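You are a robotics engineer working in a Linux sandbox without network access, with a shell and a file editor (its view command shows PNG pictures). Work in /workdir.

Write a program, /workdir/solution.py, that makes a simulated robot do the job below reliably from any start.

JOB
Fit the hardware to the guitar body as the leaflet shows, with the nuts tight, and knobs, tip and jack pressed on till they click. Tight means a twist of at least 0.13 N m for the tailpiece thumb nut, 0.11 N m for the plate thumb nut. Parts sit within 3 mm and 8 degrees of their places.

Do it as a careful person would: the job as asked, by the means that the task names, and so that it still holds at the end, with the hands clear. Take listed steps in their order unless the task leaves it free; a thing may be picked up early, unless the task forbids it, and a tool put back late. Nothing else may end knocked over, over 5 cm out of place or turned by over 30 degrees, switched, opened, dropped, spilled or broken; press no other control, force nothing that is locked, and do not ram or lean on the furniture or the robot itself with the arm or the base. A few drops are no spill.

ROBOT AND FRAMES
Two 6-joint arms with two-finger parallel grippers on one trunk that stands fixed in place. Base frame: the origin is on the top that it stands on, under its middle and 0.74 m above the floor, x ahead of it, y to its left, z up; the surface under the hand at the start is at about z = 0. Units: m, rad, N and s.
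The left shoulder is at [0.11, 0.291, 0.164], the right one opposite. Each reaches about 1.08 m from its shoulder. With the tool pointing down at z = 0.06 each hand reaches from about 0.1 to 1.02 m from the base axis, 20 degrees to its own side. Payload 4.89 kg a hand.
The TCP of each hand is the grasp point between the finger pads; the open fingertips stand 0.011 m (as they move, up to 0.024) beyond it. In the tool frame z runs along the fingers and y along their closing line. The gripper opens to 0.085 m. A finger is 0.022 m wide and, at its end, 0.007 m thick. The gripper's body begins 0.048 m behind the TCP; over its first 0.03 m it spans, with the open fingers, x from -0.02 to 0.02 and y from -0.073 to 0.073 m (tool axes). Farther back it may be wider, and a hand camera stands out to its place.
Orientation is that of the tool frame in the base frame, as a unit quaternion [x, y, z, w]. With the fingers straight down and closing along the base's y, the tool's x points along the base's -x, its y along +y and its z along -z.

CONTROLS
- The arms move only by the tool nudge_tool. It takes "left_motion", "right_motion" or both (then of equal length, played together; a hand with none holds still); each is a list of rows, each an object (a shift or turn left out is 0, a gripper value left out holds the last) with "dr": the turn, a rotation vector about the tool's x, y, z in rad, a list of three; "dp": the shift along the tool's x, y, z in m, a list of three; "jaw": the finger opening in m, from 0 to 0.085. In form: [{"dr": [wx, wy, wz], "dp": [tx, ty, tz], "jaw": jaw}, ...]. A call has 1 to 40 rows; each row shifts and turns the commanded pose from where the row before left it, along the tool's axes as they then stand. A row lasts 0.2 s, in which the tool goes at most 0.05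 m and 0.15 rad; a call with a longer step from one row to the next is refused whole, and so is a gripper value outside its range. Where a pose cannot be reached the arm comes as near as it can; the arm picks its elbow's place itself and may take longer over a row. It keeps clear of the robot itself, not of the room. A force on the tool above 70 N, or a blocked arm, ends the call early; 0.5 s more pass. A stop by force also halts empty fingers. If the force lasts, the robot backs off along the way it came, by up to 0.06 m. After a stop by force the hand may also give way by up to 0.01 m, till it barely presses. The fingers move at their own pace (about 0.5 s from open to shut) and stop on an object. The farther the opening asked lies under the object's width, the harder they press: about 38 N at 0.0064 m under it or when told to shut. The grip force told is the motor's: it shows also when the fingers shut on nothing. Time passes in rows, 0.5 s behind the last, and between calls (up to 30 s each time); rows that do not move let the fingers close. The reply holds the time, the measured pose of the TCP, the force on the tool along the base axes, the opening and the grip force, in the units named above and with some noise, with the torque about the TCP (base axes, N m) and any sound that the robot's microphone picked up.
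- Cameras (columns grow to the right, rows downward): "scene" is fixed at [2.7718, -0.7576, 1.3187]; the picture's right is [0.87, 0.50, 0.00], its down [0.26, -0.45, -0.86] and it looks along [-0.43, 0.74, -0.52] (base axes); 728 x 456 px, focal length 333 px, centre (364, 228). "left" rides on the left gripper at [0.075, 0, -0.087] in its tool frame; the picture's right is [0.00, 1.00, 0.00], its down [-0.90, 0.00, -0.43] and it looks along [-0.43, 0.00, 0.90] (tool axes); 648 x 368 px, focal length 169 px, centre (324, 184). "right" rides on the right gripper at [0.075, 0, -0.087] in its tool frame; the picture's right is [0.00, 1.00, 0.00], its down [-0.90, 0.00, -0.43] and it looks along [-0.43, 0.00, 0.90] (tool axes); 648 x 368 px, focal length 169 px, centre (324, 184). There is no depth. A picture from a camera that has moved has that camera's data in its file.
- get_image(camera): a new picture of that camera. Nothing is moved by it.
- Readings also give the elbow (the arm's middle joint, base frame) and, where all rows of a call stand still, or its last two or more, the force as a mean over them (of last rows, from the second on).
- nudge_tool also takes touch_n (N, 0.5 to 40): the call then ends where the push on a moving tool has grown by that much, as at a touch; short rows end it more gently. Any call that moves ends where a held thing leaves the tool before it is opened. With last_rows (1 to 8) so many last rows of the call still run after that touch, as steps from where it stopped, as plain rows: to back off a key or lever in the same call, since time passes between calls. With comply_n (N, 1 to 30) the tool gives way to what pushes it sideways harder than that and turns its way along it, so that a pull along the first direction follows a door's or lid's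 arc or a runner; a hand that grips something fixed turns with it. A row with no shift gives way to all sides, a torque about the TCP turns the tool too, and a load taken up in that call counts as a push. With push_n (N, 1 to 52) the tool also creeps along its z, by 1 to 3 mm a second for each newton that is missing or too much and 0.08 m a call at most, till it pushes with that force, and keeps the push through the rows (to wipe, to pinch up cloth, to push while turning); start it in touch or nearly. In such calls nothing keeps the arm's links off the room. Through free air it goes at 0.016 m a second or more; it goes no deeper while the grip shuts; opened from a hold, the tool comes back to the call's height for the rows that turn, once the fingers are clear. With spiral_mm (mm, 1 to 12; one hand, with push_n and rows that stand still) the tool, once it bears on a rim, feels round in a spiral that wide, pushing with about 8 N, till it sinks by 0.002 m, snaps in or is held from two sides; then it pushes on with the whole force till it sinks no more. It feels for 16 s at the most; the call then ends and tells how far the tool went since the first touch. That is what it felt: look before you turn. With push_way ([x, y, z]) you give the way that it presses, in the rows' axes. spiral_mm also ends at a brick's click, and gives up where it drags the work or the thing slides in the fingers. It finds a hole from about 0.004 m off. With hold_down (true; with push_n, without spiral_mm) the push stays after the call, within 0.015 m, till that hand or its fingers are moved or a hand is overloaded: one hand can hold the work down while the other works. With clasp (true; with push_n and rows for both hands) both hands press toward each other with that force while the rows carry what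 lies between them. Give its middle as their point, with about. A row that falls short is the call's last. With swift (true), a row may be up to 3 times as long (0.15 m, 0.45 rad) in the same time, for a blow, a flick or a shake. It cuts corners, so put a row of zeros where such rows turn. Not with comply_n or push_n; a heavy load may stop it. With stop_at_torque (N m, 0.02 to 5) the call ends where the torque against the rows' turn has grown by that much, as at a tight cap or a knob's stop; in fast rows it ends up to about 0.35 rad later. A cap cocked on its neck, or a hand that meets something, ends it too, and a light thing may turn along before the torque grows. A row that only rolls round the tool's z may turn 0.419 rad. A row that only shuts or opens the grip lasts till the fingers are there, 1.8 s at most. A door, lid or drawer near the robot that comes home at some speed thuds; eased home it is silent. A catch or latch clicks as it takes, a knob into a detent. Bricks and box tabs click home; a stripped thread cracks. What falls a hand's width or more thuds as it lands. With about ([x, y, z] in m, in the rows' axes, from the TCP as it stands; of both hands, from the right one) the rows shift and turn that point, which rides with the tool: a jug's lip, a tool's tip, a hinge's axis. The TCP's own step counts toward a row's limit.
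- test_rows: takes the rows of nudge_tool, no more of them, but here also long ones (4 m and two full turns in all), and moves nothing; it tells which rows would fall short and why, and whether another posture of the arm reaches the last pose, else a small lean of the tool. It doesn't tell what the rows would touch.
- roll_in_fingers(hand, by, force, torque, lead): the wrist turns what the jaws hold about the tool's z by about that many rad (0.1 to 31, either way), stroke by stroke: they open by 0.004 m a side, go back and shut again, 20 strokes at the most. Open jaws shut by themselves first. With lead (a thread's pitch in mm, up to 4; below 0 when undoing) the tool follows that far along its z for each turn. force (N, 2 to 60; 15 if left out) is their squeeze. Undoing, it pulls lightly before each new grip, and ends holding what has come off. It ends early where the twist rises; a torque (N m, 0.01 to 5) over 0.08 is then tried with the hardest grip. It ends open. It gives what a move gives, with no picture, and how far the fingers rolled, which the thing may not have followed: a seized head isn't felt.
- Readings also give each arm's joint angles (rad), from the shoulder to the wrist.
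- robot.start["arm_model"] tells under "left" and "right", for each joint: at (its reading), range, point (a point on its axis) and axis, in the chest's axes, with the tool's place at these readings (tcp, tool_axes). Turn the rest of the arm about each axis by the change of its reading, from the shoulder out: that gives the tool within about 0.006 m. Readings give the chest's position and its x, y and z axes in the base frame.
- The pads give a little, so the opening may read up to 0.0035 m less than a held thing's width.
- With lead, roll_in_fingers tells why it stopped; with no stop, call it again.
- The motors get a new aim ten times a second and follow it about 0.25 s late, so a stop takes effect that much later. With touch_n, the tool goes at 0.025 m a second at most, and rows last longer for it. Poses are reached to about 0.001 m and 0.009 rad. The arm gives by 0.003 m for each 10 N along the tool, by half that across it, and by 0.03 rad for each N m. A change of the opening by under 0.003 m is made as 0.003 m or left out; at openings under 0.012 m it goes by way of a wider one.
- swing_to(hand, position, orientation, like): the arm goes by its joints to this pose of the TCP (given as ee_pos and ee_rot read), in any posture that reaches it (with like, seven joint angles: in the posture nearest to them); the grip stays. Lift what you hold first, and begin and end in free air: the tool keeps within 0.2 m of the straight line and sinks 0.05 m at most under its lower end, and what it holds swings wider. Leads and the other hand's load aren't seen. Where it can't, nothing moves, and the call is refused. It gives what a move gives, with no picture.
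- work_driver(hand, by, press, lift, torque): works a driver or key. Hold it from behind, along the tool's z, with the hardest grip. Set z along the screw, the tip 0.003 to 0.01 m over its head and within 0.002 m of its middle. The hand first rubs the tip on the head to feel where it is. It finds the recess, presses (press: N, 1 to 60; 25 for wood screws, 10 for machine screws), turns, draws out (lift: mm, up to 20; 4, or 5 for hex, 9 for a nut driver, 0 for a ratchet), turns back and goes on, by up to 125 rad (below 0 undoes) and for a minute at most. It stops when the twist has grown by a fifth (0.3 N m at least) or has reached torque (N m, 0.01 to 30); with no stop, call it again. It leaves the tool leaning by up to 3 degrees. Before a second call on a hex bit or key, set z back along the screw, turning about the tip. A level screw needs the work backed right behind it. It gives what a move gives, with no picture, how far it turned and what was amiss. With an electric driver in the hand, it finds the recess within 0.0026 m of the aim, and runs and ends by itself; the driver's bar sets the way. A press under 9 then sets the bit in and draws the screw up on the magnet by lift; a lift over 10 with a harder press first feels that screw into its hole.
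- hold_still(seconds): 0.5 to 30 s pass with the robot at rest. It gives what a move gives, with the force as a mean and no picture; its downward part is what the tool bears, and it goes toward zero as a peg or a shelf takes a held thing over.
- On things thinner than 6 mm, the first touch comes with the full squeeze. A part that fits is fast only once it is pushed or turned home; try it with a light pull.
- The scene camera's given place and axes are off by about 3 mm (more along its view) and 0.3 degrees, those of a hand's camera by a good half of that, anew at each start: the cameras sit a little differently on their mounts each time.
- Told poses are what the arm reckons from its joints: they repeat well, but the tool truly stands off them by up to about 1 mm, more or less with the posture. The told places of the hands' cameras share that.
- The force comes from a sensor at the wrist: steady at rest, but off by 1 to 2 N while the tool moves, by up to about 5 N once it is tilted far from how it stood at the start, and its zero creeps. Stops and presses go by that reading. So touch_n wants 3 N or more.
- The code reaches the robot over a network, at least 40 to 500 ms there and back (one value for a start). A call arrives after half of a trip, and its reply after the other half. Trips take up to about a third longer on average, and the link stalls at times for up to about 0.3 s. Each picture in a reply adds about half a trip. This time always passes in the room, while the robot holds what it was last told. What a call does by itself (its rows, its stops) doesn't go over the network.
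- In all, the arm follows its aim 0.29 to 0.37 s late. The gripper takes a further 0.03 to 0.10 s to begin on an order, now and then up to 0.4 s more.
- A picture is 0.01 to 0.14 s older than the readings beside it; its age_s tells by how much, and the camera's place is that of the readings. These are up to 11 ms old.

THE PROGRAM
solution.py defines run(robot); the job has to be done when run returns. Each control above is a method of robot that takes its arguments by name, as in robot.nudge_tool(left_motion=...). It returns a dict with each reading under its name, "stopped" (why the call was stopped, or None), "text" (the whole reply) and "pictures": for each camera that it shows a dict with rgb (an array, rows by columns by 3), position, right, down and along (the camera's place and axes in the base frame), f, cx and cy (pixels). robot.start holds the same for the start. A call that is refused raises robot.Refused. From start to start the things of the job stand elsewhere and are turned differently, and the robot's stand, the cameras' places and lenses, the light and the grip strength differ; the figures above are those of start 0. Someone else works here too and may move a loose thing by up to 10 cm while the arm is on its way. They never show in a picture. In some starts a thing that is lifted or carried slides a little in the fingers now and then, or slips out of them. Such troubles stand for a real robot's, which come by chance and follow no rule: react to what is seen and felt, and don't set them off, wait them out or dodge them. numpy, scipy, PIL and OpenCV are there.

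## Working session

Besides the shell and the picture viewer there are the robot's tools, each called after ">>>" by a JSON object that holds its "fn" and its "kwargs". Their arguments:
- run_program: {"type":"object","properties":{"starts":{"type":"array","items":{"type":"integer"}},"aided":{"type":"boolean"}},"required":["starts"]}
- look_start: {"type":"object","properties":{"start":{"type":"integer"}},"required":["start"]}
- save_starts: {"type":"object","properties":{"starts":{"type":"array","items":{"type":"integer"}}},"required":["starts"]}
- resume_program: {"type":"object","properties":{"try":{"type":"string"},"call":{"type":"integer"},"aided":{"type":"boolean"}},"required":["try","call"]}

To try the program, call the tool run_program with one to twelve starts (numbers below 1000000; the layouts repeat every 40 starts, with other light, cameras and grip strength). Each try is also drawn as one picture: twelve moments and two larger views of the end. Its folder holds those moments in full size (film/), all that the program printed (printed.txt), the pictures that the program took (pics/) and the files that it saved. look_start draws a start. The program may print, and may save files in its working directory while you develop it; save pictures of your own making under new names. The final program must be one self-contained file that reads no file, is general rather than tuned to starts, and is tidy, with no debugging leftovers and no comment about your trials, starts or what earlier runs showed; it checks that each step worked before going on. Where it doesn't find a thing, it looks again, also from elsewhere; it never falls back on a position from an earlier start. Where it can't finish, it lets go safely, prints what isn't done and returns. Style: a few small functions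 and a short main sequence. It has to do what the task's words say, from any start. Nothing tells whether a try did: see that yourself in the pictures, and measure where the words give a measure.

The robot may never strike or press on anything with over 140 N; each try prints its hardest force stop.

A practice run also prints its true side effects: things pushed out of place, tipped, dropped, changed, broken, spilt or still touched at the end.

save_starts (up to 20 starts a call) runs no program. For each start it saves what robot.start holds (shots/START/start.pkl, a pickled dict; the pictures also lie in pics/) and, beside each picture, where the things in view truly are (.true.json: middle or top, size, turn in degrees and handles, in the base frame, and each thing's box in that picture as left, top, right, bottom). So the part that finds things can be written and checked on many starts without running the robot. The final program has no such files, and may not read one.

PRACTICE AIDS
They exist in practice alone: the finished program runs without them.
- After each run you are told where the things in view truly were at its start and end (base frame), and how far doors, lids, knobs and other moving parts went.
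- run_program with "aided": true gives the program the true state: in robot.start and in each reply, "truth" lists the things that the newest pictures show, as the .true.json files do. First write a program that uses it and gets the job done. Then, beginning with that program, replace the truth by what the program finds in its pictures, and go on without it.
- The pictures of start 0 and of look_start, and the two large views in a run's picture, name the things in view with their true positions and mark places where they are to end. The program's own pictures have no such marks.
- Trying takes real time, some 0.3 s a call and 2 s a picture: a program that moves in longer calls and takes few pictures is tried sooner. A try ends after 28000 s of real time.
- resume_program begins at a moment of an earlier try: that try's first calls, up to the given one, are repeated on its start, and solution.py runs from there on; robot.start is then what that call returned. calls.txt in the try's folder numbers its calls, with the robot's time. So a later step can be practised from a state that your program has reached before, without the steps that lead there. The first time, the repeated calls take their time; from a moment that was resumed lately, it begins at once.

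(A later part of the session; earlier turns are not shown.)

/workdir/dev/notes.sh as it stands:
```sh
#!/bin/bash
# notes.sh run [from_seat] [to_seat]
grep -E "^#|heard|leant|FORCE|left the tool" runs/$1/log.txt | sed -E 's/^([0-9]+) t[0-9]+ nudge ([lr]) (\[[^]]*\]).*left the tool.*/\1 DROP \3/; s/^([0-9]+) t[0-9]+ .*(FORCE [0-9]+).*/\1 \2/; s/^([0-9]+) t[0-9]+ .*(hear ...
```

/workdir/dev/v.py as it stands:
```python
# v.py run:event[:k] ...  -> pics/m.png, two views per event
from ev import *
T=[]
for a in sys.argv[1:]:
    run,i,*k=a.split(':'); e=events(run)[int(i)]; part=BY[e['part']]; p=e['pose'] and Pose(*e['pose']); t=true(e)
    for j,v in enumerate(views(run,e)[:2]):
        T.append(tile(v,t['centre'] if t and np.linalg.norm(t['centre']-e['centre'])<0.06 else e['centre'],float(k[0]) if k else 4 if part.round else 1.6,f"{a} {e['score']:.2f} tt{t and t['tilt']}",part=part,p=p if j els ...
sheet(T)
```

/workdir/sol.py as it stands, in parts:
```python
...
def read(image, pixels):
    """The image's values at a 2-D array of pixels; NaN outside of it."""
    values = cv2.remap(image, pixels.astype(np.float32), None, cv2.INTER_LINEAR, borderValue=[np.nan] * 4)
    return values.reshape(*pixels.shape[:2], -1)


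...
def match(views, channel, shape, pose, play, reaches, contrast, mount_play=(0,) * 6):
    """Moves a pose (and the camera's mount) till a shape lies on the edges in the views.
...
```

```bash
cd /workdir; for s in 1 23; do echo "--- $s"; bash dev/notes.sh 034_start$s 0 | cut -c1-5200; done
```

```text
--- 1
===== 10 barrel jack t94|61 sight 0 --+-------|65 see 0 0.38 /0.15 [375 -101 -37] tilt 15 [0.6 0.9 6.4] e[53 -76 -4] tt180|69 see 1 0.34 /0.13 [277 -171 -35] tilt 22 [0.6 1 5.9] |73 see 2 0.30 /0.19 [454 -51 -33] tilt 180 [0.6 0.9 0.5] e[1 2 -0] tt180|77 see 3 0.06 /0.09 [254 -68 -33] tilt 180 [0.3 1 0.5] e[21 -197 -0] tt180|81 see 4 0.08 /0.13 [245 -42 -30] tilt 139 [0.4 0.8 0.5] e[-4 -207 2] tt180|85 see 5 0.05 /0.05 [257 31 -21] tilt 54 [0.3 0.8 1] e[-78 -196 11] tt180|89 see 6 0.07 /0.06 [256 -17 -32] tilt 61 [0.4 0.7 0.5] e[-30 -196 0] tt180|93 see 7 0.03 /0.03 [249 52 -26] tilt 40 [0.3 0.8 0] e[-99 -204 6] tt180|97 see 8 0.05 /0.04 [247 -100 -24] tilt 90 [0.3 0.8 0.5] e[54 -204 8] tt180|101 see 9 0.13 /0.06 [373 -53 -38] tilt 27 [0.6 0.5 2.5] e[5 -79 -6] tt180|103 measure 0.21|105 touch -0.4|107 TROUBLE the fingers did not close on a part |113 see 10 0.00 /0.00 [375 -101 -37] tilt 15 [0.6 0.9 6.4] e[53 -76 -4] tt180|119 arrivals [315 -80] e[32 -137 -1] tt180|123 see 11 0.56 /0.17 [315 -76 -36] tilt 17 e[29 -137 -4] tt180|125 touch -0.5|127 pick l 18.9 at [0 -0 5]|129 touch -13.3|131 relaid|135 see 12 0.18 /0.10 [174 7 2] tilt 13 [0.7 0.9 5.6] e[-53 -279 34] tt180|141 arrivals [175 6] [159 4] e[-52 -278 42] tt180|145 see 13 0.28 /0.35 [174 5 10] tilt 180 [0.4 0.8 0.5] e[-50 -278 43] tt180|149 see 14 0.29 /0.40 [174 5 8] tilt 172 [0.5 0.8 0.5] e[-51 -279 41] tt180|151 touch 1.8|154 pick l 18.9 at [-2 0 8]|156 touch -1.2|158 relaid|162 see 15 0.12 /0.13 [167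 -1 10] tilt 90 [0.4 0.7 0.8] e[-45 -286 43] tt180|166 see 16 0.06 /0.07 [166 2 8] tilt 177 [0.4 0.7 0.5] |172 arrivals [169 3] [157 1] [445 -57] e[-49 -283 42] tt180|176 see 17 0.29 /0.09 [165 2 10] tilt 180 [0.5 0.6 0.5] e[-48 -288 43] tt180|180 see 18 0.26 /0.12 [167 1 9] tilt 175 [0.5 0.7 0.5] e[-47 -286 41] tt180|184 see 19 0.47 /0.24 [454 -51 -33] tilt 180 e[2 2 -0] tt180|186 touch -0.6|188 pick l 20.7 at [-2 0 7]|190 touch 15.8|192 relaid|196 see 20 0.10 /0.11 [168 -0 4] tilt 72 [0.4 0.7 1.8] e[-8 -42 29] tt147|202 arrivals [170 3] [157 1] [210 -8] e[-11 -40 34] tt147|206 see 21 0.29 /0.10 [167 3 8] tilt 175 [0.5 0.7 0.5] e[-10 -43 33] tt147|210 see 22 0.26 /0.14 [163 -2 9] tilt 75 [0.4 0.6 2.2] e[-5 -46 34] tt147|214 see 23 0.28 /0.11 [167 2 8] tilt 175 [0.5 0.7 0.5] |218 see 24 0.28 /0.11 [213 -10 -22] tilt 85 [0.5 0.7 0.5] e[2 4 3] tt147|222 see 25 0.26 /0.08 [209 -9 -33] tilt 37 [0.5 0.6 0.6] e[1 -0 -9] tt147|224 touch 1.9|226 TROUBLE the fingers did not close on a part |232 see 26 0.11 /0.11 [168 1 8] tilt 173 [0.5 0.7 0.5] e[-9 -42 32] tt147|238 arrivals [169 3] [158 1] [207 -7] e[-11 -40 34] tt147|242 see 27 0.28 /0.10 [166 1 9] tilt 75 [0.4 0.7 1.2] e[-8 -43 34] tt147|246 see 28 0.24 /0.06 [167 2 11] tilt 180 [0.3 0.6 0.5] e[-9 -43 35] tt147|250 see 29 0.27 /0.12 [172 0 8] tilt 86 [0.4 0.6 2.5] e[-8 -38 33] tt147|254 see 30 0.26 /0.09 [173 3 10] tilt 91 [0.4 0.5 2] |258 see 31 0.31 /0.12 [211 -7 -38] tilt 37 [0.6 0.6 0.7] e[-1 1 -14] tt147|260 touch 8.5|263 pick l 19.6 at [3 12 2] h0.42|265 touch 15.8|267 relaid|271 see 32 0.08 /0.09 [164 1 10] tilt 63 [0.3 0.7 1.8] e[17 -48 37] tt55|277 arrivals [169 2] [157 0] [216 14] e[16 -43 38] tt55|281 see 33 0.27 /0.10 [166 1 11] tilt 180 [0.4 0.7 0.5] e[17 -46 38] tt55|285 see 34 0.30 /0.12 [165 -0 8] tilt 70 [0.4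 0.7 1.2] e[18 -48 35] tt55|289 see 35 0.24 /0.06 [165 -1 10] tilt 72 [0.4 0.6 1] e[19 -47 38] tt55|293 see 36 0.43 /0.14 [227 18 -35] tilt 43 e[-0 14 -8] tt55|295 touch 18.5|296 TROUBLE the fingers did not close on a part |302 see 37 0.36 /0.36 [226 21 -23] tilt 17 [0.8 0.7 2.7] e[-4 13 5] tt54|308 arrivals [170 3] [157 0] [215 18] [46 38] e[15 -42 38] tt54|312 see 38 0.26 /0.09 [166 1 10] tilt 180 [0.4 0.7 0.5] e[17 -47 38] tt54|316 see 39 0.31 /0.09 [168 0 8] tilt 168 [0.6 0.7 0.5] e[18 -45 36] tt54|320 see 40 0.43 /0.15 [226 17 -34] tilt 41 e[1 13 -7] tt54|322 touch 19.5|323 TROUBLE the fingers did not close on a part |329 see 41 0.34 /0.43 [226 20 -21] tilt 17 [0.8 0.7 2.3] e[-3 13 7] tt54|335 arrivals [169 3] [157 0] [216 19] e[15 -43 38] tt54|339 see 42 0.27 /0.11 [163 -3 9] tilt 90 [0.4 0.6 1.5] e[21 -49 38] tt54|343 see 43 0.27 /0.07 [167 1 10] tilt 180 [0.4 0.7 0.5] e[17 -45 39] tt54|347 see 44 0.26 /0.13 [167 1 7] tilt 74 [0.4 0.7 0.8] e[17 -46 35] tt54|351 see 45 0.24 /0.07 [166 1 10] tilt 180 [0.4 0.7 0.5] e[17 -46 39] tt54|355 see 46 0.43 /0.16 [226 17 -37] tilt 40 e[0 14 -8] tt54|357 touch 0.3|358 touch 4.0|367 body moved [1.2 -24.2] 0.51|367 SHOVED|375 see 47 0.27 /0.20 [238 24 -39] tilt 75 [0.6 0.9 0.5] e[2 4 -5] tt75|379 see 48 0.20 /0.14 [237 23 -33] tilt 90 [0.4 0.9 3.2] e[3 3 1] tt75|385 arrivals |393 sight 1 ------+---|397 see 49 0.08 /0.06 [276 -5 -28] tilt 57 [0.3 0.8 2.8] e[30 42 7] tt75|401 see 50 0.07 /0.07 [270 -65 -24] tilt 82 [0.3 0.9 0.5] |405 see 51 0.09 /0.07 [276 27 -28] tilt 55 [0.3 0.8 3] e[-2 42 6] tt75|409 see 52 0.06 /0.05 [281 -99 -28] tilt 28 [0.4 0.9 0] |413 see 53 0.11 /0.13 [164 -3 8] tilt 85 [0.4 0.7 1.9] e[31 -69 42] tt75|417 see 54 0.05 /0.04 [280 -103 -33] tilt 180 [0.2 0.9 0.5] |421 see 55 0.29 /0.17 [237 24 -39] tilt 74 [0.6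 0.9 2.2] e[2 3 -4] tt75|425 see 56 0.24 /0.15 [237 24 -39] tilt 75 [0.5 0.9 1.9] e[2 3 -4] tt75|429 see 57 0.
--- 23
===== 10 barrel jack t102|63 sight 0 -+--------|67 see 0 0.47 /0.13 [279 -120 -36] tilt 21 |69 measure 0.25|71 touch -0.7|73 pick l 18.7 at [0 0 3]|75 GAPDROP|76 TROUBLE a part slipped from the fingers [585 515 81]|82 see 1 0.14 /0.13 [214 -5 -33] tilt 180 [0.4 0.9 0.5] e[134 -172 -9] tt0|88 arrivals [215 -5] e[133 -171 -10] tt0|92 see 2 0.55 /0.15 [212 -1 -33] tilt 72 e[130 -173 -9] tt0|96 see 3 0.31 /0.12 [215 -1 -34] tilt 85 [0.4 0.8 2.2] |98 touch -0.3|99 touch 2.1|107 body moved [0.7 -26.1] 0.56|107 SHOVED|115 see 4 0.15 /0.12 [237 -11 -25] tilt 75 [0.4 0.9 1.7] |119 see 5 0.11 /0.08 [242 -3 -25] tilt 75 [0.3 0.8 2] e[129 -169 -2] tt0|125 arrivals |133 sight 1 ----------|137 see 6 0.34 /0.16 [349 -62 -35] tilt 15 [0.6 1 5.9] |141 see 7 0.48 /0.09 [348 -63 -35] tilt 8 |143 TROUBLE the barrel jack is no longer where it was seen |149 see 8 0.30 /0.13 [351 -67 -32] tilt 23 [0.6 0.9 5.6] |155 arrivals |157 touch 0.3|160 TROUBLE the fingers did not close on a part |166 see 9 0.27 /0.14 [353 -65 -36] tilt 16 [0.6 0.9 6.1] |172 arrivals |174 TROUBLE the barrel jack is no longer where it was seen |180 see 10 0.32 /0.16 [351 -61 -35] tilt 18 [0.6 0.9 6.5] |186 arrivals |188 touch -1.0|190 pick l 17.5 at [-7 1 3]|192 touch -13.3|194 relaid|198 see 11 0.11 /0.09 [176 5 -0] tilt 5 [0.6 0.9 6] |204 arrivals [179 6] e[122 -233 34] tt0|208 see 12 0.27 /0.40 [177 4 11] tilt 180 [0.4 0.8 0.5] |210 touch -0.1|212 pick l 17.5 at [-2 0 7]|214 touch 4.9|216 relaid|220 see 13 0.13 /0.08 [169 6 8] tilt 170 [0.5 0.7 0.5] |226 arrivals [171 7] [154 5] [-8 6] e[122 -241 34] tt0|230 see 14 0.24 /0.10 [170 5 11] tilt 180 [0.4 0.6 0.5] |234 see 15 0.31 /0.10 [167 4 9] tilt 75 [0.5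 0.6 1.2] |238 see 16 0.24 /0.08 [167 4 9] tilt 72 [0.3 0.6 1.7] e[124 -245 32] tt0|242 see 17 0.00 /0.00 [-8 6 -6] tilt 0 0 |244 touch 0.0|246 TROUBLE the fingers did not close on a part |252 see 18 0.12 /0.14 [169 3 7] tilt 79 [0.4 0.6 2.4] |258 arrivals [174 6] [156 6] e[122 -238 34] tt0|262 see 19 0.25 /0.06 [172 5 11] tilt 180 [0.4 0.6 0.5] |266 see 20 0.31 /0.11 [169 4 7] tilt 77 [0.5 0.6 1.4] |270 see 21 0.23 /0.10 [172 2 11] tilt 91 [0.3 0.5 2.5] e[126 -240 34] tt0|272 touch -0.9|274 TROUBLE the fingers did not close on a part |280 see 22 0.10 /0.10 [171 8 11] tilt 180 [0.4 0.7 0.5] |286 arrivals [173 8] [155 8] e[120 -239 34] tt0|290 see 23 0.27 /0.08 [171 7 11] tilt 180 [0.4 0.7 0.5] |294 see 24 0.31 /0.10 [171 7 8] tilt 175 [0.6 0.7 0.5] |296 touch 10.7|297 dragged [-1 0 0]|301 see 25 0.11 /0.15 [168 3 10] tilt 90 [0.4 0.5 3.3] |307 arrivals [174 10] [156 7] e[119 -238 34] tt0|311 see 26 0.25 /0.10 [171 8 11] tilt 180 [0.4 0.7 0.5] |315 see 27 0.28 /0.08 [172 8 11] tilt 180 [0.4 0.7 0.5] |317 touch 1.1|319 pick l 17.5 at [-1 -1 7]|321 touch 3.8|323 relaid|327 see 28 0.13 /0.08 [171 4 -0] tilt 5 [0.7 0.9 6.1] |333 arrivals [174 6] [154 5] e[122 -238 34] tt0|337 see 29 0.25 /0.35 [171 4 11] tilt 180 [0.3 0.8 0.5] |341 see 30 0.26 /0.38 [170 4 10] tilt 178 [0.4 0.8 0.5] |343 touch 0.8|345 pick l 17.5 at [-2 0 7]|347 touch 4.1|349 relaid|353 see 31 0.19 /0.07 [182 4 0] tilt 7 [0.7 0.9 5.9] |359 arrivals [185 2] e[126 -227 34] tt0|363 see 32 0.26 /0.54 [183 3 10] tilt 180 [0.4 0.8 0.5] |365 touch 0.8|367 pick l 17.5 at [-2 0 7]|369 touch 4.4|371 relaid|375 see 33 0.12 /0.12 [169 5 8] tilt 169 [0.5 0.7 0.5] |381 arrivals [171 5] [154 6] e[123 -241 34] tt0|385 see 34 0.25 /0.10 [170 5 10] tilt 180 [0.4 0.6 0.5] |389 see 35 0.27 /0.10 [167 6 7] tilt 73 [0.3 0.8 2.2] |393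 see 36 0.22 /0.06 [169 5 8] tilt 174 [0.4 0.6 0.5] e[123 -243 32] tt0|395 touch -0.5|397 TROUBLE the fingers did not close on a part |403 see 37 0.08 /0.07 [173 4 10] tilt 180 [0.4 0.6 0.5] |409 arrivals [173 6] e[122 -239 34] tt0|413 see 38 0.27 /0.11 [171 5 10] tilt 180 [0.4 0.7 0.5] |415 touch -0.8|417 TROUBLE the fingers did not close on a part |423 see 39 0.13 /0.14 [174 -1 8] tilt 76 [0.4 0.7 2.7] |427 see 40 0.10 /0.10 [173 -4 9] tilt 88 [0.4 0.6 4.9] |433 arrivals [178 0] e[128 -234 34] tt0|437 see 41 0.28 /0.12 [173 -5 9] tilt 78 [0.4 0.6 2.5] |441 see 42 0.34 /0.14 [173 -4 9] tilt 88 [0.5 0.6 5.7] e[132 -239 33] tt0|443 touch -2.3|445 dragged [4 -12 0]|449 see 43 0.13 /0.10 [176 -0 8] tilt 175 [0.6 0.7 0.5] |455 arrivals [176 -1] e[130 -236 34] tt0|459 see 44 0.28 /0.14 [172 -5 9] tilt 75 [0.4 0.5 2.1] |463 see 45 0.29 /0.10 [173 -4 9] tilt 89 [0.4 0.6 5.5] e[133 -239 33] tt0|465 touch -0.1|467 pick l 17.5 at [6 0 2]|469 touch 4.2|471 relaid|475 see 46 0.19 /0.11 [172 5 -1] tilt 9 [0.8 0.9 6] |481 arrivals [175 6] [291 -52] [155 4] e[123 -237 34] tt0|485 see 47 0.29 /0.55 [173 4 10] tilt 180 [0.4 0.8 0.5] |489 see 48 0.23 /0.07 [288 -45 -33] tilt 180 [0.3 0.9 0.5] |493 see 49 0.26 /0.30 [173 4 10] tilt 178 [0.4 0.9 0.5] |495 touch -0.5|497 pick l 17.5 at [-2 0 7]|499 touch 3.1|501 relaid|505 see 50 0.18 /0.12 [183 3 -0] tilt 5 [0.8 0.9 6.1] |511 arrivals [293 0] [184 2] e[126 -119 -10] tt0|515 see 51 0.18 /0.04 [294 8 -24] tilt 0 [0.1 0.6 0.1] |519 see 52 0.28 /0.48 [184 2 10] tilt 180 [0.4 0.8 0.5] |521 touch -0.6|523 pick l 17.5 at [-2 0 7]|525 touch 2.8|528 check 0.95 [-0.2 0.3]|530 touch -15.2|532 let go|542 leaflet [180 27] -> [190 324]|
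```

```bash
cd /workdir; bash dev/notes.sh 034_start1 0 | cut -c5150-7000; for s in 24; do echo "--- $s"; bash dev/notes.sh 034_start$s 14 | cut -c1-6000; done
```

```text
 tilt 75 [0.5 0.9 1.9] e[2 3 -4] tt75|429 see 57 0.07 /0.05 [283 -105 -25] tilt 75 [0.3 0.9 1] |433 see 58 0.04 /0.03 [271 51 -22] tilt 91 [0.2 0.9 0.5] e[-26 36 12] tt75|437 see 59 0.01 /0.06 [101 44 9] tilt 75 [0.2 0.4 2.8] e[-15 -134 44] tt75|439 touch 16.3|440 TROUBLE the fingers did not close on a part |446 see 60 0.25 /0.18 [237 24 -39] tilt 75 [0.5 0.9 2.2] e[2 3 -4] tt75|450 see 61 0.19 /0.16 [235 23 -38] tilt 90 [0.4 0.9 2] e[3 1 -3] tt75|456 arrivals |464 sight 2 -----+----|468 see 62 0.10 /0.09 [167 1 11] tilt 180 [0.4 0.7 0.5] e[26 -67 45] tt75|472 see 63 0.08 /0.07 [283 -63 -26] tilt 56 [0.3 0.9 0.6] |476 see 64 0.07 /0.08 [277 -76 -28] tilt 151 [0.3 1 0.5] |480 see 65 0.08 /0.05 [276 -4 -27] tilt 58 [0.3 0.8 1.5] e[29 42 8] tt75|484 see 66 0.08 /0.05 [272 26 -15] tilt 56 [0.3 0.8 3.1] e[-1 37 19] tt75|488 see 67 0.14 /0.13 [239 27 -33] tilt 180 [0.5 0.7 0.5] e[-2 5 2] tt75|492 see 68 0.07 /0.04 [284 -106 -33] tilt 80 [0.4 0.8 0.1] |496 see 69 0.04 /0.04 [272 52 -24] tilt 180 [0.2 0.9 0.5] e[-27 36 11] tt75|500 see 70 0.07 /0.07 [399 -53 -33] tilt 180 [0.4 0.5 0.5] |504 see 71 0.13 /0.10 [231 -9 -20] tilt 91 [0.4 0.9 0.5] e[35 -2 14] tt75|508 see 72 0.07 /0.05 [236 -6 -34] tilt 65 [0.4 1 0.2] e[32 2 0] tt75|508 sight 3 ----------|512 see 73 0.00 /0.00 [397 -107 -33] tilt 0 0 |516 see 74 0.29 /0.14 [300 -173 -35] tilt 25 [0.6 0.9 5.8] |520 see 75 0.08 /0.05 [283 -63 -25] tilt 56 [0.3 0.9 0.7] |524 see 76 0.06 /0.06 [277 -77 -28] tilt 148 [0.3 1 0.5] |528 see 77 0.07 /0.05 [276 27 -28] tilt 57 [0.3 0.8 2.6] e[-2 42 6] tt75|532 see 78 0.09 /0.08 [276 -5 -28] tilt 56 [0.3 0.8 2.6] e[29 42 7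] tt75|536 see 79 0.04 /0.04 [274 49 -26] tilt 42 [0.3 0.8 0] e[-25 39 8] tt75|540 see 80 0.09 /0.04 [276 -107 -34] tilt 75 [0.3 0.9 1.9] |544 see 81 0.13 /0.06 [398 -57 -37] tilt 25 [0.5 0.5 2.5] |548 see 82 0.04 /0.06 [237 
--- 24
===== 14 switch tip t272|132 sight 1 +|136 see 4 0.64 /0.63 [321 -148 -28] tilt 96 e[1 0 0] tt90|140 see 5 0.80 /0.78 [321 -148 -29] tilt 90 e[1 0 -0] tt90|142 touch -0.2|144 pick l 11.5 at [2 -0 4]|146 touch 0.1|148 relaid|152 see 6 0.66 /0.22 [173 4 8] tilt 0 |154 measure 0.52|156 touch -0.6|158 pick l 11.5 at [0 0 -4]|160 GAPDROP|161 TROUBLE a part slipped from the fingers [596 408 81]|167 see 7 0.00 /0.05 [218 13 8] tilt 180 [0.2 0.4 0] e[-17 8 46] tt90|173 arrivals [211 -5] |177 see 8 0.63 /0.38 [210 -6 -38] tilt 90 e[2 0 -0] tt90|181 see 9 0.65 /0.35 [210 -6 -36] tilt 86 |183 touch 6.0|184 TROUBLE the fingers did not close on a part |190 see 10 0.18 /0.18 [210 -6 -37] tilt 87 [0.7 0.4 0.5] |194 see 11 0.19 /0.19 [210 -7 -38] tilt 90 [0.6 0.4 1.8] |200 arrivals [211 -6] |204 see 12 0.54 /0.35 [211 -5 -35] tilt 97 e[1 1 2] tt90|208 see 13 0.62 /0.44 [210 -7 -38] tilt 90 e[2 1 -0] tt90|210 touch 6.1|211 TROUBLE the fingers did not close on a part |217 see 14 0.18 /0.16 [212 -6 -30] tilt 92 [0.7 0.6 0.5] |221 see 15 0.19 /0.18 [210 -7 -38] tilt 90 [0.7 0.4 1.6] |227 arrivals [211 -6] |231 see 16 0.64 /0.41 [210 -7 -37] tilt 80 e[2 0 1] tt90|235 see 17 0.56 /0.26 [210 -7 -38] tilt 90 |237 touch -0.7|238 touch 4.5|247 body moved [-0.2 -24.7] 0.04|247 SHOVED|255 see 18 0.68 /0.56 [235 -6 -38] tilt 90 |259 see 19 0.84 /0.82 [235 -7 -38] tilt 90 |261 touch 0.7|264 pick l 11.5 at [4 0 0]|266 touch 2.0|268 relaid|272 see 20 0.47 /0.45 [169 4 7] tilt 88 |276 see 21 0.78 /0.75 [169 4 7] tilt 87 |278 touch 0.7|280 pick l 11.3 at [2 -0 4]|282 touch 2.2|284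 relaid|288 see 22 1.05 /0.54 [172 4 8] tilt 180 |290 touch -0.2|292 pick l 11.5 at [-6 0 4]|294 touch -0.5|296 relaid|300 see 23 0.56 /0.46 [172 2 6] tilt 83 |304 see 24 0.85 /0.60 [172 2 6] tilt 90 e[1 0 -1] tt90|306 touch -0.5|308 pick l 11.5 at [2 0 4]|310 touch 1.2|312 relaid|316 see 25 0.70 /0.22 [172 4 8] tilt 0 |318 measure 0.53|320 touch 0.7|322 pick l 12.0 at [0 0 -4]|324 check 0.88 [0.1 0.1]|330 touch 4.3|331 spiral 10 [-1.4 1.5 -5.1] found|333 landed|337 touch 5.8|342 touch 5.7|343 push 15 [0.9 0 -0.8] |344 push 25 [0.2 -0.1 -0.7] |345 push 35 [0.4 0 -0.3] |346 push 45 [0 0 -0.2] |347 push 52 [0.1 0.1 -0.1] |352 touch 4.1|353 not home|357 see 26 0.47 /0.31 [30 95 20] tilt 16 e[2 1 -0] tt3|359 touch 0.3|361 pick l 12.0 at [-0 -0 -3]|363 touch 24.9|365 relaid|369 see 27 0.06 /0.03 [153 9 33] tilt 3 [0.8 0.8 0.5] |375 arrivals [139 16] [177 62] [82 97] |379 see 28 0.09 /0.08 [146 2 8] tilt 180 [0.5 0.5 0.1] |383 see 29 0.00 /0.00 [177 62 8] tilt 0 0 |387 see 30 0.00 /0.00 [82 97 11] tilt 0 0 |395 sight 2 -|399 see 31 0.49 /0.17 [153 10 32] tilt 6 |401 touch -0.2|403 pick l 11.5 at [0 -0 -3]|405 touch -0.8|407 relaid|411 see 32 0.62 /0.16 [-74 87 8] tilt 0 e[2 0 -0] tt0|413 measure 0.54|415 touch -1.0|417 pick l 11.5 at [0 0 -4]|419 check 0.89 [-0.1 -0.1]|426 touch -2.7|428 landed|432 touch -4.8|433 not home|437 see 33 0.16 /0.22 [29 97 8] tilt 90 [0.5 0.5 2.1] e[-0 0 15] tt0|441 see 34 0.06 /0.29 [29 97 8] tilt 90 [0.4 0.4 0.4] e[-0 0 15] tt0|447 arrivals [127 19] [83 96] [177 84] |451 see 35 0.00 /0.00 [127 19 8] tilt 0 0 |455 see 36 0.00 /0.00 [83 96 11] tilt 0 0 |459 see 37 0.00 /0.00 [177 84 8] tilt 0 0 |467 sight 3 -|471 see 38 0.12 /0.28 [31 98 6] tilt 90 [0.4 0.8 1.6] e[-2 2 12] tt0|471 sight 4 |483 sight 5 |497 sight 6 +|501 see 39 0.16 /0.28 [30 98 5] tilt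 90 [0.4 0.8 1.5] e[-2 2 11] tt0|505 see 40 0.04 /0.25 [28 96 8] tilt 90 [0.4 0.4 0.1] e[-0 -0 15] tt0|519 sight 7 |534 sight 8 |534 TROUBLE the switch tip could not be found or fitted |545 leaflet [183 20] -> [236 164]|
```

```bash
cd /workdir; echo "--- 14"; bash dev/notes.sh 034_start14 0 0 | cut -c1-4500; echo "--- 17"; bash dev/notes.sh 034_start17 7 | cut -c1-4500
```

```text
--- 14
===== 0 cream pickup t111|64 sight 0 +----|68 see 0 0.65 /0.22 [-348 -136 -20] tilt 0 e[1 0 0] tt0|68 see 1 0.07 /0.06 [-348 -140 -9] tilt 41 [0.6 0.2 2.9] e[83 -4 12] tt0|70 touch 0.6|72 pick r 34.8 at [0 0 4]|74 touch 1.0|76 relaid|81 see 2 0.58 /0.22 [-76 88 14] tilt 0 e[0 0 -1] tt0|81 see 3 0.08 /0.06 [-76 86 16] tilt 134 [0.6 0.3 0.5] e[-147 265 37] tt0|83 measure 1.18|85 touch -0.0|87 pick l 34.8 at [0 0 4]|89 GAPDROP|90 TROUBLE a part slipped from the fingers [670 42 80]|97 see 4 0.52 /0.24 [-263 -67 -22] tilt 45 e[1 -1 -1] tt45|97 see 5 0.10 /0.10 [-262 -68 -15] tilt 153 [0.6 0.4 0.5] e[10 82 5] tt0|108 leaflet [181 17] -> [184 119]|111 touch 8.1|123 leaflet [184 119] -> [184 17]|125 SHOVED|134 see 6 0.44 /0.34 [-263 -67 -22] tilt 45 e[0 -1 -1] tt43|134 see 7 0.10 /0.09 [-262 -68 -22] tilt 135 [0.6 0.3 0.5] e[9 81 -2] tt0|134 TROUBLE a place is out of reach of the right arm |142 see 8 0.33 /0.29 [-263 -67 -22] tilt 45 [0.6 0.8 1.7] e[-1 -1 -1] tt43|142 see 9 0.13 /0.10 [-264 -67 -22] tilt 20 [0.8 0.3 0.7] e[9 80 -1] tt0|150 arrivals |152 touch 6.8|153 TROUBLE the fingers did not close on a part |161 see 10 0.38 /0.31 [-263 -67 -22] tilt 45 [0.6 0.9 2] e[1 -1 -1] tt43|161 see 11 0.12 /0.10 [-264 -67 -22] tilt 20 [0.8 0.3 0.6] e[8 80 -1] tt0|169 arrivals |180 leaflet [184 17] -> [184 119]|183 touch 7.8|195 leaflet [184 119] -> [183 20]|197 SHOVED|206 see 12 0.37 /0.31 [-263 -67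 -22] tilt 45 [0.6 0.8 1.6] e[-0 -1 -1] tt43|206 see 13 0.11 /0.08 [-262 -68 -24] tilt 130 [0.7 0.3 0.5] e[8 82 -3] tt0|214 arrivals |216 touch 30.0|217 TROUBLE the fingers did not close on a part |225 see 14 0.39 /0.32 [-263 -67 -22] tilt 45 [0.6 0.8 1.8] e[1 -1 -1] tt43|225 see 15 0.12 /0.10 [-262 -68 -24] tilt 132 [0.7 0.3 0.5] e[6 76 -3] tt0|233 arrivals [-379 -60] e[-4 -117 -8] tt43|237 see 16 0.36 /0.01 [-338 -61 -21] tilt 179 [0.8 1 0.5] e[-4 -76 1] tt43|237 see 17 0.79 /0.49 [-337 -61 -20] tilt 0 e[1 0 0] tt0|239 TROUBLE the right arm did not get there (out of reach) |247 see 18 0.41 /0.32 [-262 -67 -22] tilt 45 [0.7 0.8 2.1] e[1 -1 -1] tt42|247 see 19 0.14 /0.10 [-261 -67 -24] tilt 132 [0.8 0.3 0.5] e[5 70 -4] tt0|255 arrivals [-377 -64] [-296 -70] e[-1 -115 -8] tt42|259 see 20 0.23 /0.01 [-350 -61 -20] tilt 180 [0.3 0.7 0.5] e[-4 -88 1] tt42|259 see 21 0.80 /0.41 [-332 -63 -20] tilt 0 e[1 -0 0] tt0|263 see 22 0.69 /0.35 [-262 -68 -22] tilt 43 e[1 -0 -0] tt42|263 see 23 0.13 /0.11 [-264 -67 -19] tilt 138 [0.8 0.3 0.5] e[4 68 1] tt0|265 touch 29.0|266 TROUBLE the fingers did not close on a part |274 see 24 0.39 /0.32 [-262 -67 -22] tilt 45 [0.6 0.8 1.5] e[0 -2 0] tt42|274 see 25 0.09 /0.08 [-263 -67 -20] tilt 54 [0.8 0.3 0.2] e[5 70 0] tt0|282 arrivals [-378 -62] [-310 -70] e[-3 -117 -7] tt42|286 see 26 0.38 /0.00 [-332 -62 -22] tilt 179 [0.6 1 0.5] e[-5 -72 1] tt42|286 see 27 1.11 /0.38 [-332 -62 -20] tilt 0 e[1 0 0] tt0|290 see 28 0.49 /0.03 [-331 -62 -20] tilt 180 e[-4 -71 2] tt42|290 see 29 0.95 /0.32 [-332 -62 -20] tilt 0 e[1 1 0] tt0|301 leaflet [183 20] -> [184 121]|304 touch 7.2|316 leaflet [184 121] -> [182 17]|318 SHOVED|327 see 30 0.31 /0.31 [-260 -67 -22] tilt 36 [0.9 0.9 4.1] e[0 0 0] tt36|327 see 31 0.07 /0.14 [-235 -9 -8] tilt 141 [0.3 0.8 0.5] e[-54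 96 12] tt0|335 arrivals |337 touch 28.3|338 TROUBLE the fingers did not close on a part |346 see 32 0.32 /0.31 [-260 -68 -22] tilt 35 [0.9 0.9 4] e[0 0 1] tt35|346 see 33 0.07 /0.13 [-262 -67 -22] tilt 135 [0.7 0.3 0.5] e[6 69 -2] tt0
--- 17
===== 7 guitar bridge t263|139 sight 2 +----|143 see 2 0.30 /0.13 [-478 -140 -36] tilt 0 [0.5 0.9 1.7] e[0 -0 -8] tt10|147 see 3 0.10 /0.07 [-319 -144 -20] tilt 172 [0.4 0.9 0.2] e[6 158 8] tt10|151 see 4 0.11 /0.12 [-278 41 -31] tilt 129 [0.5 0.9 0.2] e[-179 202 -2] tt10|155 see 5 0.09 /0.09 [-349 188 -36] tilt 0 [0.5 0.6 0] e[-326 132 -8] tt10|159 see 6 0.05 /0.10 [-301 -209 -36] tilt 0 [0.3 0.9 0.2] e[70 177 -8] tt10|161 touch 1.1|163 pick r 14.1 at [-33 0 -5]|165 touch 1.5|167 relaid|172 see 7 0.86 /0.34 [-73 88 7] tilt 0 e[1 1 -1] tt0|174 measure 0.95|176 touch -0.0|178 pick l 14.1 at [0 0 -5]|180 GAPDROP|181 TROUBLE a part slipped from the fingers [632 53 81]|188 see 8 0.40 /0.21 [-261 -48 -37] tilt 90 [0.7 0.8 1.2] e[1 0 -0] tt90|196 arrivals [-261 -49] e[2 0 0] tt90|200 see 9 0.68 /0.22 [-261 -47 -37] tilt 90 e[1 0 -0] tt90|202 TROUBLE the right arm did not get there (out of reach) |210 see 10 0.58 /0.28 [-260 -47 -37] tilt 90 e[1 0 -0] tt90|212 touch 17.2|213 TROUBLE the fingers did not close on a part |221 see 11 0.64 /0.25 [-251 -51 -37] tilt 90 e[1 1 -0] tt90|223 touch 24.8|224 TROUBLE the fingers did not close on a part |232 see 12 0.55 /0.25 [-251 -51 -37] tilt 90 e[1 1 -0] tt90|234 touch 19.0|235 dragged [0 0 0]|239 see 13 0.55 /0.22 [-251 -51 -37] tilt 90 e[1 1 -0] tt90|241 touch 20.8|242 TROUBLE the fingers did not close on a part |250 see 14 0.51 /0.22 [-251 -51 -37] tilt 90 e[0 0 -0] tt90|252 touch 25.2|253 TROUBLE the fingers did not close on a part |261 see 15 0.50 /0.22 [-249 -52 -37] tilt 90 e[1 0 -0] tt90|263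 touch 16.3|264 dragged [-0 0 0]|268 see 16 0.19 /0.24 [-248 -51 -37] tilt 90 [0.6 0.8 1.4] e[0 0 -0] tt90|276 arrivals [-250 -52] [-329 -1] [-331 -28] [-280 -26] e[1 -1 0] tt90|280 see 17 0.32 /0.22 [-249 -52 -37] tilt 90 [0.7 0.8 1.3] e[1 0 -0] tt90|284 see 18 0.29 /0.08 [-338 28 -30] tilt 137 [0.6 0.6 0.2] e[-79 -88 6] tt90|288 see 19 0.21 /0.05 [-304 -24 -36] tilt 0 [0.4 0.5 0] e[-27 -55 0] tt90|292 see 20 0.29 /0.27 [-249 -52 -37] tilt 90 [0.7 0.9 1.1] e[2 0 -0] tt90|294 touch -0.3|296 dragged [-11 4 0]|300 see 21 0.21 /0.18 [-246 -41 -37] tilt 90 [0.7 0.8 1.3] e[1 -0 -0] tt90|308 arrivals [-249 -42] [-332 -28] [-331 1] [-280 -26] e[2 -3 0] tt90|312 see 22 0.36 /0.21 [-246 -41 -37] tilt 90 [0.8 0.8 1.3] e[1 -0 -0] tt90|316 see 23 0.23 /0.05 [-304 -24 -36] tilt 0 [0.5 0.5 0] e[-17 -58 0] tt90|320 see 24 0.26 /0.09 [-338 30 -20] tilt 135 [0.5 0.5 0.2] e[-71 -91 17] tt90|324 see 25 0.27 /0.16 [-246 -41 -37] tilt 90 [0.6 0.9 1.2] e[1 -0 -0] tt90|326 touch 21.6|327 TROUBLE the fingers did not close on a part |335 see 26 0.16 /0.17 [-246 -41 -37] tilt 90 [0.6 0.8 1.3] e[1 -0 -0] tt90|343 arrivals [-248 -41] [-326 -2] [-325 -30] [-281 -26] e[1 -2 0] tt90|347 see 27 0.35 /0.23 [-246 -41 -37] tilt 90 [0.8 0.8 1.2] e[1 0 -0] tt90|351 see 28 0.23 /0.11 [-329 25 -37] tilt 90 [0.4 0.5 0.5] e[-66 -83 -0] tt90|355 see 29 0.22 /0.06 [-296 -7 -36] tilt 180 [0.4 0.6 0.2] e[-33 -49 0] tt90|359 see 30 0.18 /0.16 [-252 -40 -33] tilt 146 [0.6 0.9 0.2] e[-0 -6 4] tt90|361 touch 15.7|362 dragged [0 -0 0]|366 see 31 0.31 /0.24 [-246 -41 -37] tilt 90 [0.8 0.8 1.4] e[1 -0 -0] tt90|374 arrivals [-249 -42] [-306 -2] [-306 -31] [-280 -22] e[2 -3 0] tt90|378 see 32 0.34 /0.17 [-246 -41 -37] tilt 90 [0.8 0.8 1.3] e[1 -0 -0] tt90|382 see 33 0.24 /0.10 [-286 21 -28] tilt 90 [0.4 0.7 0.1] e[-61 -40 9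] tt90|386 see 34 0.13 /0.08 [-291 -5 -20] tilt 166 [0.5 0.6 0.2] e[-35 -44 17] tt90|390 see 35 0.26 /0.19 [-246 -41 -36] tilt 86 [0.7 0.9 1.1] e[2 0 0] tt90|392 touch -0.0|394 pick r 14.1 at [33 -5 -0]|396 touch 1.6|398 relaid|403 see 36 0.13 /0.11 [-57 85 7] tilt 90 [0.5 0.6 0.9] e[2 18 -1] tt90|410 arrivals [-64 81] [-261 -31] [-303 7] [-309 -10] e[6 11 -1] tt90|415 see 37 0.40 /0.18 [-75 85 7] tilt 90 [0.5 0.7 1.6] e[1 0 -1] tt90|420 see 38 0.22 /0.05 [-246 -13 -27] tilt 180 [0.3 0.8 0.2] e[98 -171 -35] tt90|424 see 39 0.23 /0.17 [-327 27 -37] tilt 90 [0.4 0.5 0.5] e[58 -252 -44] tt90|428 see 40 0.28 /0.08 [-282 17 -30] tilt 111 [0.5 0.7 0.4] e[68 -207 -38] tt90|431 touch 0.7|433 pick l 10.1 at [0 3 -2]|435 touch 0.2|438 relaid|449 leaflet [183 20] -> [192 252]|
```

```bash
cd /workdir; awk '$1>=325 && $1<=353 || ($1=="#" && $2>=325 && $2<=353)' runs/034_start24/log.txt | cut -c1-230; echo; grep -h -B1 -A1 "heard" runs/03[1-4]_*/log.txt | grep -E "^# [0-9]+ push" | awk '{print $4}' | sort | uniq -c
```

```text
325 t699 nudge l [522.4 200.  100.4] 89.9 f [-0.7 -0.5  0.3] w12.0 g32   
326 t700 nudge l [522.2 200.7 100.3] 89.9 f [-0.8 -0.3  0.3] w12.0 g33   
327 t702 nudge l [521.6 200.4 100.9] 89.9 f [-0.6 -0.7  0. ] w12.0 g32   
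328 t703 nudge l [521.7 200.4 100.5] 89.9 f [-0.7 -0.6  0.1] w12.0 g32   
329 t704 nudge l [522.  200.4 100.6] 90.4 f [-0.7 -0.3  0.4] w12.0 g33   
330 t707 nudge l [521.7 200.3  91.5] 90.4 f [-0.8 -0.7  0.8] w12.0 g32 {'touch_n': 5} TOUCH r9 
# 330 touch 4.3
331 t712 nudge l [520.3 201.8  86.4] 90.3 f [-0.7 -0.1  0.8] w12.0 g32 {'push_n': 10, 'spiral_mm': 3} stopped in row 3 (left hand): it sank and bears again, or is held from two sides; the commanded pose is now the measured one ['t
# 331 spiral 10 [-1.4  1.5 -5.1] found
332 t713 nudge l [520.3 201.8  86.4] 90.3 f [-0.9 -0.2  0.2] w20.0 g0   
333 t714 nudge l [520.2 201.8 126.1] 90.3 f [-0.8 -0.7  0.2] w20.0 g0   
# 333 landed
334 t717 nudge l [674.  211.5 133.9] 0.0 f [-1.1 -0.8  0.2] w85.1 g0   
335 picture left
336 t721 nudge l [521.6 199.6 117.2] 89.8 f [-0.7 -0.7 -0.1] w0.0 g32   
337 t725 nudge l [521.6 199.2  98.2] 89.7 f [-0.3 -0.8  0.9] w0.0 g32 {'touch_n': 5} TOUCH r17 
# 337 touch 5.8
338 t726 nudge l [522.  199.4 138. ] 89.7 f [-0.7 -1.1 -0.1] w0.0 g32   
339 t730 nudge l [673.2 212.7 132.8] 0.3 f [-1.2 -1.   0.3] w85.1 g0   
340 picture left
341 t734 nudge l [522.  200.6 117.9] 89.8 f [-0.7 -1.  -0.1] w0.0 g31   
342 t738 nudge l [521.8 200.3  98.1] 89.6 f [-0.8 -1.1  1. ] w0.0 g30 {'touch_n': 5} TOUCH r16 
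# 342 touch 5.7
343 t740 nudge l [522.7 200.3  97.3] 89.6 f [-2.8 -0.1 15.6] w0.0 g30 {'push_n': 15}  
# 343 push 15 [ 0.9  0.  -0.8] 
344 t743 nudge l [522.9 200.2  96.6] 89.6 [-0.  -0.5] f [-4.3 -0.6 23.9] w0.0 g30 {'push_n': 25}  
# 344 push 25 [ 0.2 -0.1 -0.7] 
345 t745 nudge l [523.3 200.2  96.3] 89.6 [-0.  -0.5] f [-7.  -0.2 33.9] w0.0 g29 {'push_n': 35}  
# 345 push 35 [ 0.4  0.  -0.3] 
346 t748 nudge l [523.3 200.2  96.1] 89.6 [ 0.1 -0.6] f [-9.9  0.3 44.1] w0.0 g30 {'push_n': 45}  
# 346 push 45 [ 0.   0.  -0.2] 
347 t750 nudge l [523.4 200.3  96. ] 89.6 [ 0.1 -0.6] f [-11.5   0.5  50.9] w0.0 g30 {'push_n': 52}  
# 347 push 52 [ 0.1  0.1 -0.1] 
348 t751 nudge l [522.2 200.8 114.7] 89.7 f [-0.7 -0.6  0.1] w0.0 g30   
349 t754 nudge l [674.2 211.2 133.3] 0.3 [0.2 0.5] f [-0.9 -0.8  0.1] w84.9 g0   
350 picture left
351 t758 nudge l [521.8 200.6 117.3] 89.6 f [-0.6 -0.4  0. ] w0.0 g32   
352 t762 nudge l [521.7 200.9  96.5] 89.4 f [-1.1 -0.7  1.5] w0.0 g32 {'touch_n': 5} TOUCH r18 
# 352 touch 4.1
353 t764 nudge l [522.4 199.6 135.4] 89.5 f [-0.8 -0.6 -0.1] w0.0 g32   
# 353 not home

      1 12
    119 15
    102 25
     18 35
      1 45
```

```bash
cd /workdir; awk '$1>=198 && $1<=264 || ($1=="#" && $2>=198 && $2<=264)' runs/034_start17/log.txt | grep -v picture | cut -c1-200 | head -70; cd dev; python3 v.py 034_start17:10 034_start14:12
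```

```text
199 t466 nudge r [553.7 -30.3 129.7] -106.4 f [ 0.2 -0.1 -0.2] w85.3 g0   
# 200 see 9 0.68 /0.22 [-261.  -47.  -37.] tilt 90  e[ 1.  0. -0.] tt90
201 t474 nudge r [625.7  43.7  59.7] -16.7 f [ 0.   0.1 10. ] w24.4 g1   
202 t476 nudge r [624.7  42.   51.5] -16.7 f [-1.   1.   6.2] w26.5 g0   
# 202 TROUBLE the right arm did not get there (out of reach) 
203 t481 nudge r [ 446.  -699.9  395.6] -29.0 f [-0.4  0.5 -0.7] w24.4 g0   
204 t484 nudge l [637.6 342.1 134.9] -0.6 f [-0.4  0.6 -0.1] w84.8 g0   
206 t489 nudge l [467.6 440.9 618.2] 0.0 f [ 0.7  0.1 -0.3] w84.8 g0   
207 t494 nudge r [660.  -11.9 127.2] -106.9 f [-0.6 -0.3 -0.2] w84.8 g0   
209 t498 nudge r [552.  -28.4 130.3] -106.9 f [ 0.2 -0.6 -0.3] w85.3 g0   
# 210 see 10 0.58 /0.28 [-260.  -47.  -37.] tilt 90  e[ 1.  0. -0.] tt90
211 t505 nudge r [626.   43.1  58.3] -16.7 f [-0.9  1.3  6.7] w24.4 g0   
212 t509 nudge r [626.6  43.4  43.3] -16.6 f [-0.3  1.8  3.1] w26.9 g0 {'touch_n': 5} TOUCH r13 
# 212 touch 17.2
213 t510 nudge r [625.9  42.2  81.9] -16.7 f [-0.5 -0.3 -0.9] w24.4 g1   
# 213 TROUBLE the fingers did not close on a part 
214 t516 nudge r [ 449.5 -700.4  400.1] -28.7 f [-0.5 -0.3 -0.5] w24.4 g0   
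215 t519 nudge l [633.9 342.3 133.8] -0.5 f [ 0.5  0.4 -0.1] w84.8 g0   
217 t523 nudge l [468.4 442.3 618.9] 0.1 f [ 0.1  0.2 -0.1] w84.8 g0   
218 t529 nudge r [660.9 -13.1 126.2] -106.6 f [ 0.  -0.3 -0.3] w85.3 g0   
220 t532 nudge r [551.1 -27.4 130. ] -107.1 f [ 0.2 -0.4 -0.4] w85.3 g0   
# 221 see 11 0.64 /0.25 [-251.  -51.  -37.] tilt 90  e[ 1.  1. -0.] tt90
222 t540 nudge r [629.1  52.8  55.7] -17.4 f [-0.5  0.9  3.7] w24.4 g0   
223 t542 nudge r [629.9  53.4  50.9] -17.4 f [0.1 0.5 2.2] w25.2 g0 {'touch_n': 5} TOUCH r7 
# 223 touch 24.8
224 t544 nudge r [628.7  51.8  90.2] -17.4 f [-0.4 -0.3 -0.4] w24.4 g0   
# 224 TROUBLE the fingers did not close on a part 
225 t549 nudge r [ 451.6 -701.7  397.7] -28.4 f [-0.2 -0.5 -0.1] w24.4 g0   
226 t552 nudge l [633.7 342.1 133. ] -0.3 [-0.2  0.6] f [0.  0.8 0.5] w84.8 g0   
228 t557 nudge l [467.1 438.7 620. ] -0.5 f [ 0.2  0.2 -0.2] w84.8 g0   
229 t562 nudge r [664.6  -3.7 125.9] -107.2 f [-0.5 -0.3 -0.2] w85.3 g0   
231 t566 nudge r [554.2 -18.2 130.1] -107.4 f [ 0.8 -0.2 -0.3] w85.3 g0   
# 232 see 12 0.55 /0.25 [-251.  -51.  -37.] tilt 90  e[ 1.  1. -0.] tt90
233 t576 nudge r [628.7  50.4  63.3] 72.8 f [0.1 0.  0.2] w0.0 g23   
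234 t579 nudge r [629.   51.1  57. ] 72.8 f [-0.3  0.1  1.3] w0.0 g23 {'touch_n': 5} TOUCH r8 
# 234 touch 19.0
235 t580 nudge r [628.4  50.4 107.1] 72.8 f [ 0.  -0.5 -0.6] w0.0 g23   
# 235 dragged [0. 0. 0.]
236 t586 nudge r [665.   -0.8 129.2] -107.5 f [-0.1 -0.5 -0.7] w85.3 g0   
238 t588 nudge r [554.5 -19.3 129.7] -106.9 f [ 0.   0.  -0.1] w85.3 g0   
# 239 see 13 0.55 /0.22 [-251.  -51.  -37.] tilt 90  e[ 1.  1. -0.] tt90
240 t596 nudge r [597.2  62.3  55.1] -17.2 f [-0.8  1.4  2.9] w23.5 g0   
241 t599 nudge r [598.1  62.2  46.9] -17.2 f [-0.5  1.4  2.5] w24.4 g0 {'touch_n': 5} TOUCH r10 
# 241 touch 20.8
242 t601 nudge r [597.4  61.4  86.6] -17.2 f [-0.2 -0.1 -0.4] w23.5 g0   
# 242 TROUBLE the fingers did not close on a part 
243 t606 nudge r [ 448.5 -701.   398.6] -28.7 f [-0.3  0.1 -0.1] w23.5 g0   
244 t609 nudge l [634.9 341.3 134.8] -0.3 f [ 0.4 -0.1  0. ] w84.8 g0   
246 t613 nudge l [468.2 439.5 619.4] -0.5 f [-0.1  0.3 -0.2] w84.8 g0   
247 t618 nudge r [665.1  -1.  128.4] -107.2 f [-0.2 -0.6  0.2] w85.3 g0   
249 t621 nudge r [554.7 -19.7 130.3] -107.2 [ 0.5 -0.1] f [ 0.1  0.  -0.2] w85.3 g0   
# 250 see 14 0.51 /0.22 [-251.  -51.  -37.] tilt 90  e[ 0.  0. -0.] tt90
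251 t629 nudge r [629.3  51.8  55.2] -17.1 f [-0.4  1.4  3.1] w24.4 g0   
252 t631 nudge r [629.9  52.   51.3] -17.2 f [-0.4  1.3  2.1] w25.2 g0 {'touch_n': 5} TOUCH r6 
# 252 touch 25.2
253 t632 nudge r [629.7  51.6  90.4] -17.2 f [-0.4 -0.2 -0.8] w23.9 g0   
# 253 TROUBLE the fingers did not close on a part 
254 t637 nudge r [ 453.1 -699.8  403.9] -28.2 f [ 0.1  0.4 -0.2] w23.9 g0   
255 t641 nudge l [633.4 343.  133.4] -0.3 [0.2 0.6] f [-0.3  0.5  0.2] w84.8 g0   
257 t645 nudge l [467.4 442.1 619. ] -0.3 f [ 0.1 -0.5 -0.1] w84.8 g0   
258 t650 nudge r [667.1  -2.  126.6] -107.2 f [-0.2 -0.9  0.3] w85.3 g0   
260 t652 nudge r [554.7 -19.5 130.8] -107.2 f [ 0.  -0.1  0.1] w85.3 g0   
# 261 see 15 0.50 /0.22 [-249.  -52.  -37.] tilt 90  e[ 1.  0. -0.] tt90
262 t662 nudge r [629.   52.4  61.8] 73.2 f [-0.4 -0.3  0.2] w0.0 g24   
263 t665 nudge r [629.   53.3  54.3] 73.0 f [-0.1  0.2  1.7] w0.0 g24 {'touch_n': 5} TOUCH r9 
# 263 touch 16.3
264 t666 nudge r [628.8  52.4 104.2] 73.2 f [-0.6 -0.2 -1. ] w0.0 g24   
# 264 dragged [-0.  0.  0.]
```

View /workdir/pics/m.png

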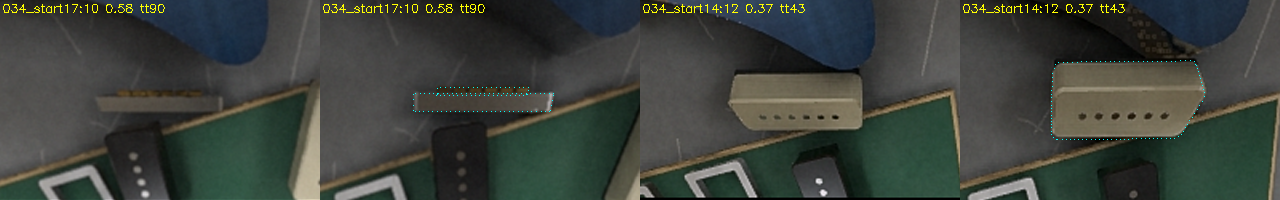

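```bash
cd /workdir; python3 - <<'E'
import re,glob,collections
res=collections.defaultdict(list)
for f in sorted(glob.glob('runs/02[89]_*/log.txt')+glob.glob('runs/03[0-4]_*/log.txt')):
    seat=None; L=open(f).read().split('\n')
    for i,l in enumerate(L):
        m=re.match(r'# \d+ ===== (\d+) (.*) t\d+',l)
        if m: seat=m.group(2)
        m=re.search(r"'push_n': (\d+)\}",l)
        if m and 'heard' in l and 'snap' in l: res[seat].append((int(m.group(1)),f[5:-8]))
        if m and int(m.group(1))==52 and 'snap' not in l: print('no snap',f,seat,l[:120])
for k,v in res.items(): print(k,sorted(collections.Counter(x for x,_ in v).items()))
print([x for x in res['switch tip'] if x[0]>=35])
E
```

```text
no snap runs/031_start36/log.txt guitar knob 924 t2598 nudge l [485.8 383.3  90.3] 89.4 f [-8.6 -4.9 50.2] w0.0 g26 {'push_n': 52}  
no snap runs/032_start59/log.txt switch tip 969 t2508 nudge l [530.4 275.   95.3] 88.2 [ 0.1 -0.8] f [-10.   -0.7  51.7] w0.0 g24 {'push_n': 52}  
no snap runs/032_start59/log.txt switch tip 1014 t2589 nudge l [530.  275.7  94.1] 88.1 f [-13.3   1.8  50.6] tq [-0.07  0.49 -0.03] w0.0 g24 {'push_n': 52}  
no snap runs/034_start24/log.txt switch tip 347 t750 nudge l [523.4 200.3  96. ] 89.6 [ 0.1 -0.6] f [-11.5   0.5  50.9] w0.0 g30 {'push_n': 52}  
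barrel jack [(12, 1), (15, 18), (25, 25)]
switch tip [(15, 7), (25, 19), (35, 15), (45, 1)]
guitar knob [(15, 22), (25, 81), (35, 13)]
[(35, '029_start0'), (35, '029_start19'), (35, '029_start5'), (35, '030_start36'), (35, '030_start5'), (35, '031_start36'), (45, '031_start5'), (35, '032_start22'), (35, '032_start59'), (35, '032_start64'), (35, '033_start44'), (35, '033_start53'), (35, '033_start54'), (35, '033_start56'), (35, '033_start58'), (35, '033_start61')]
```

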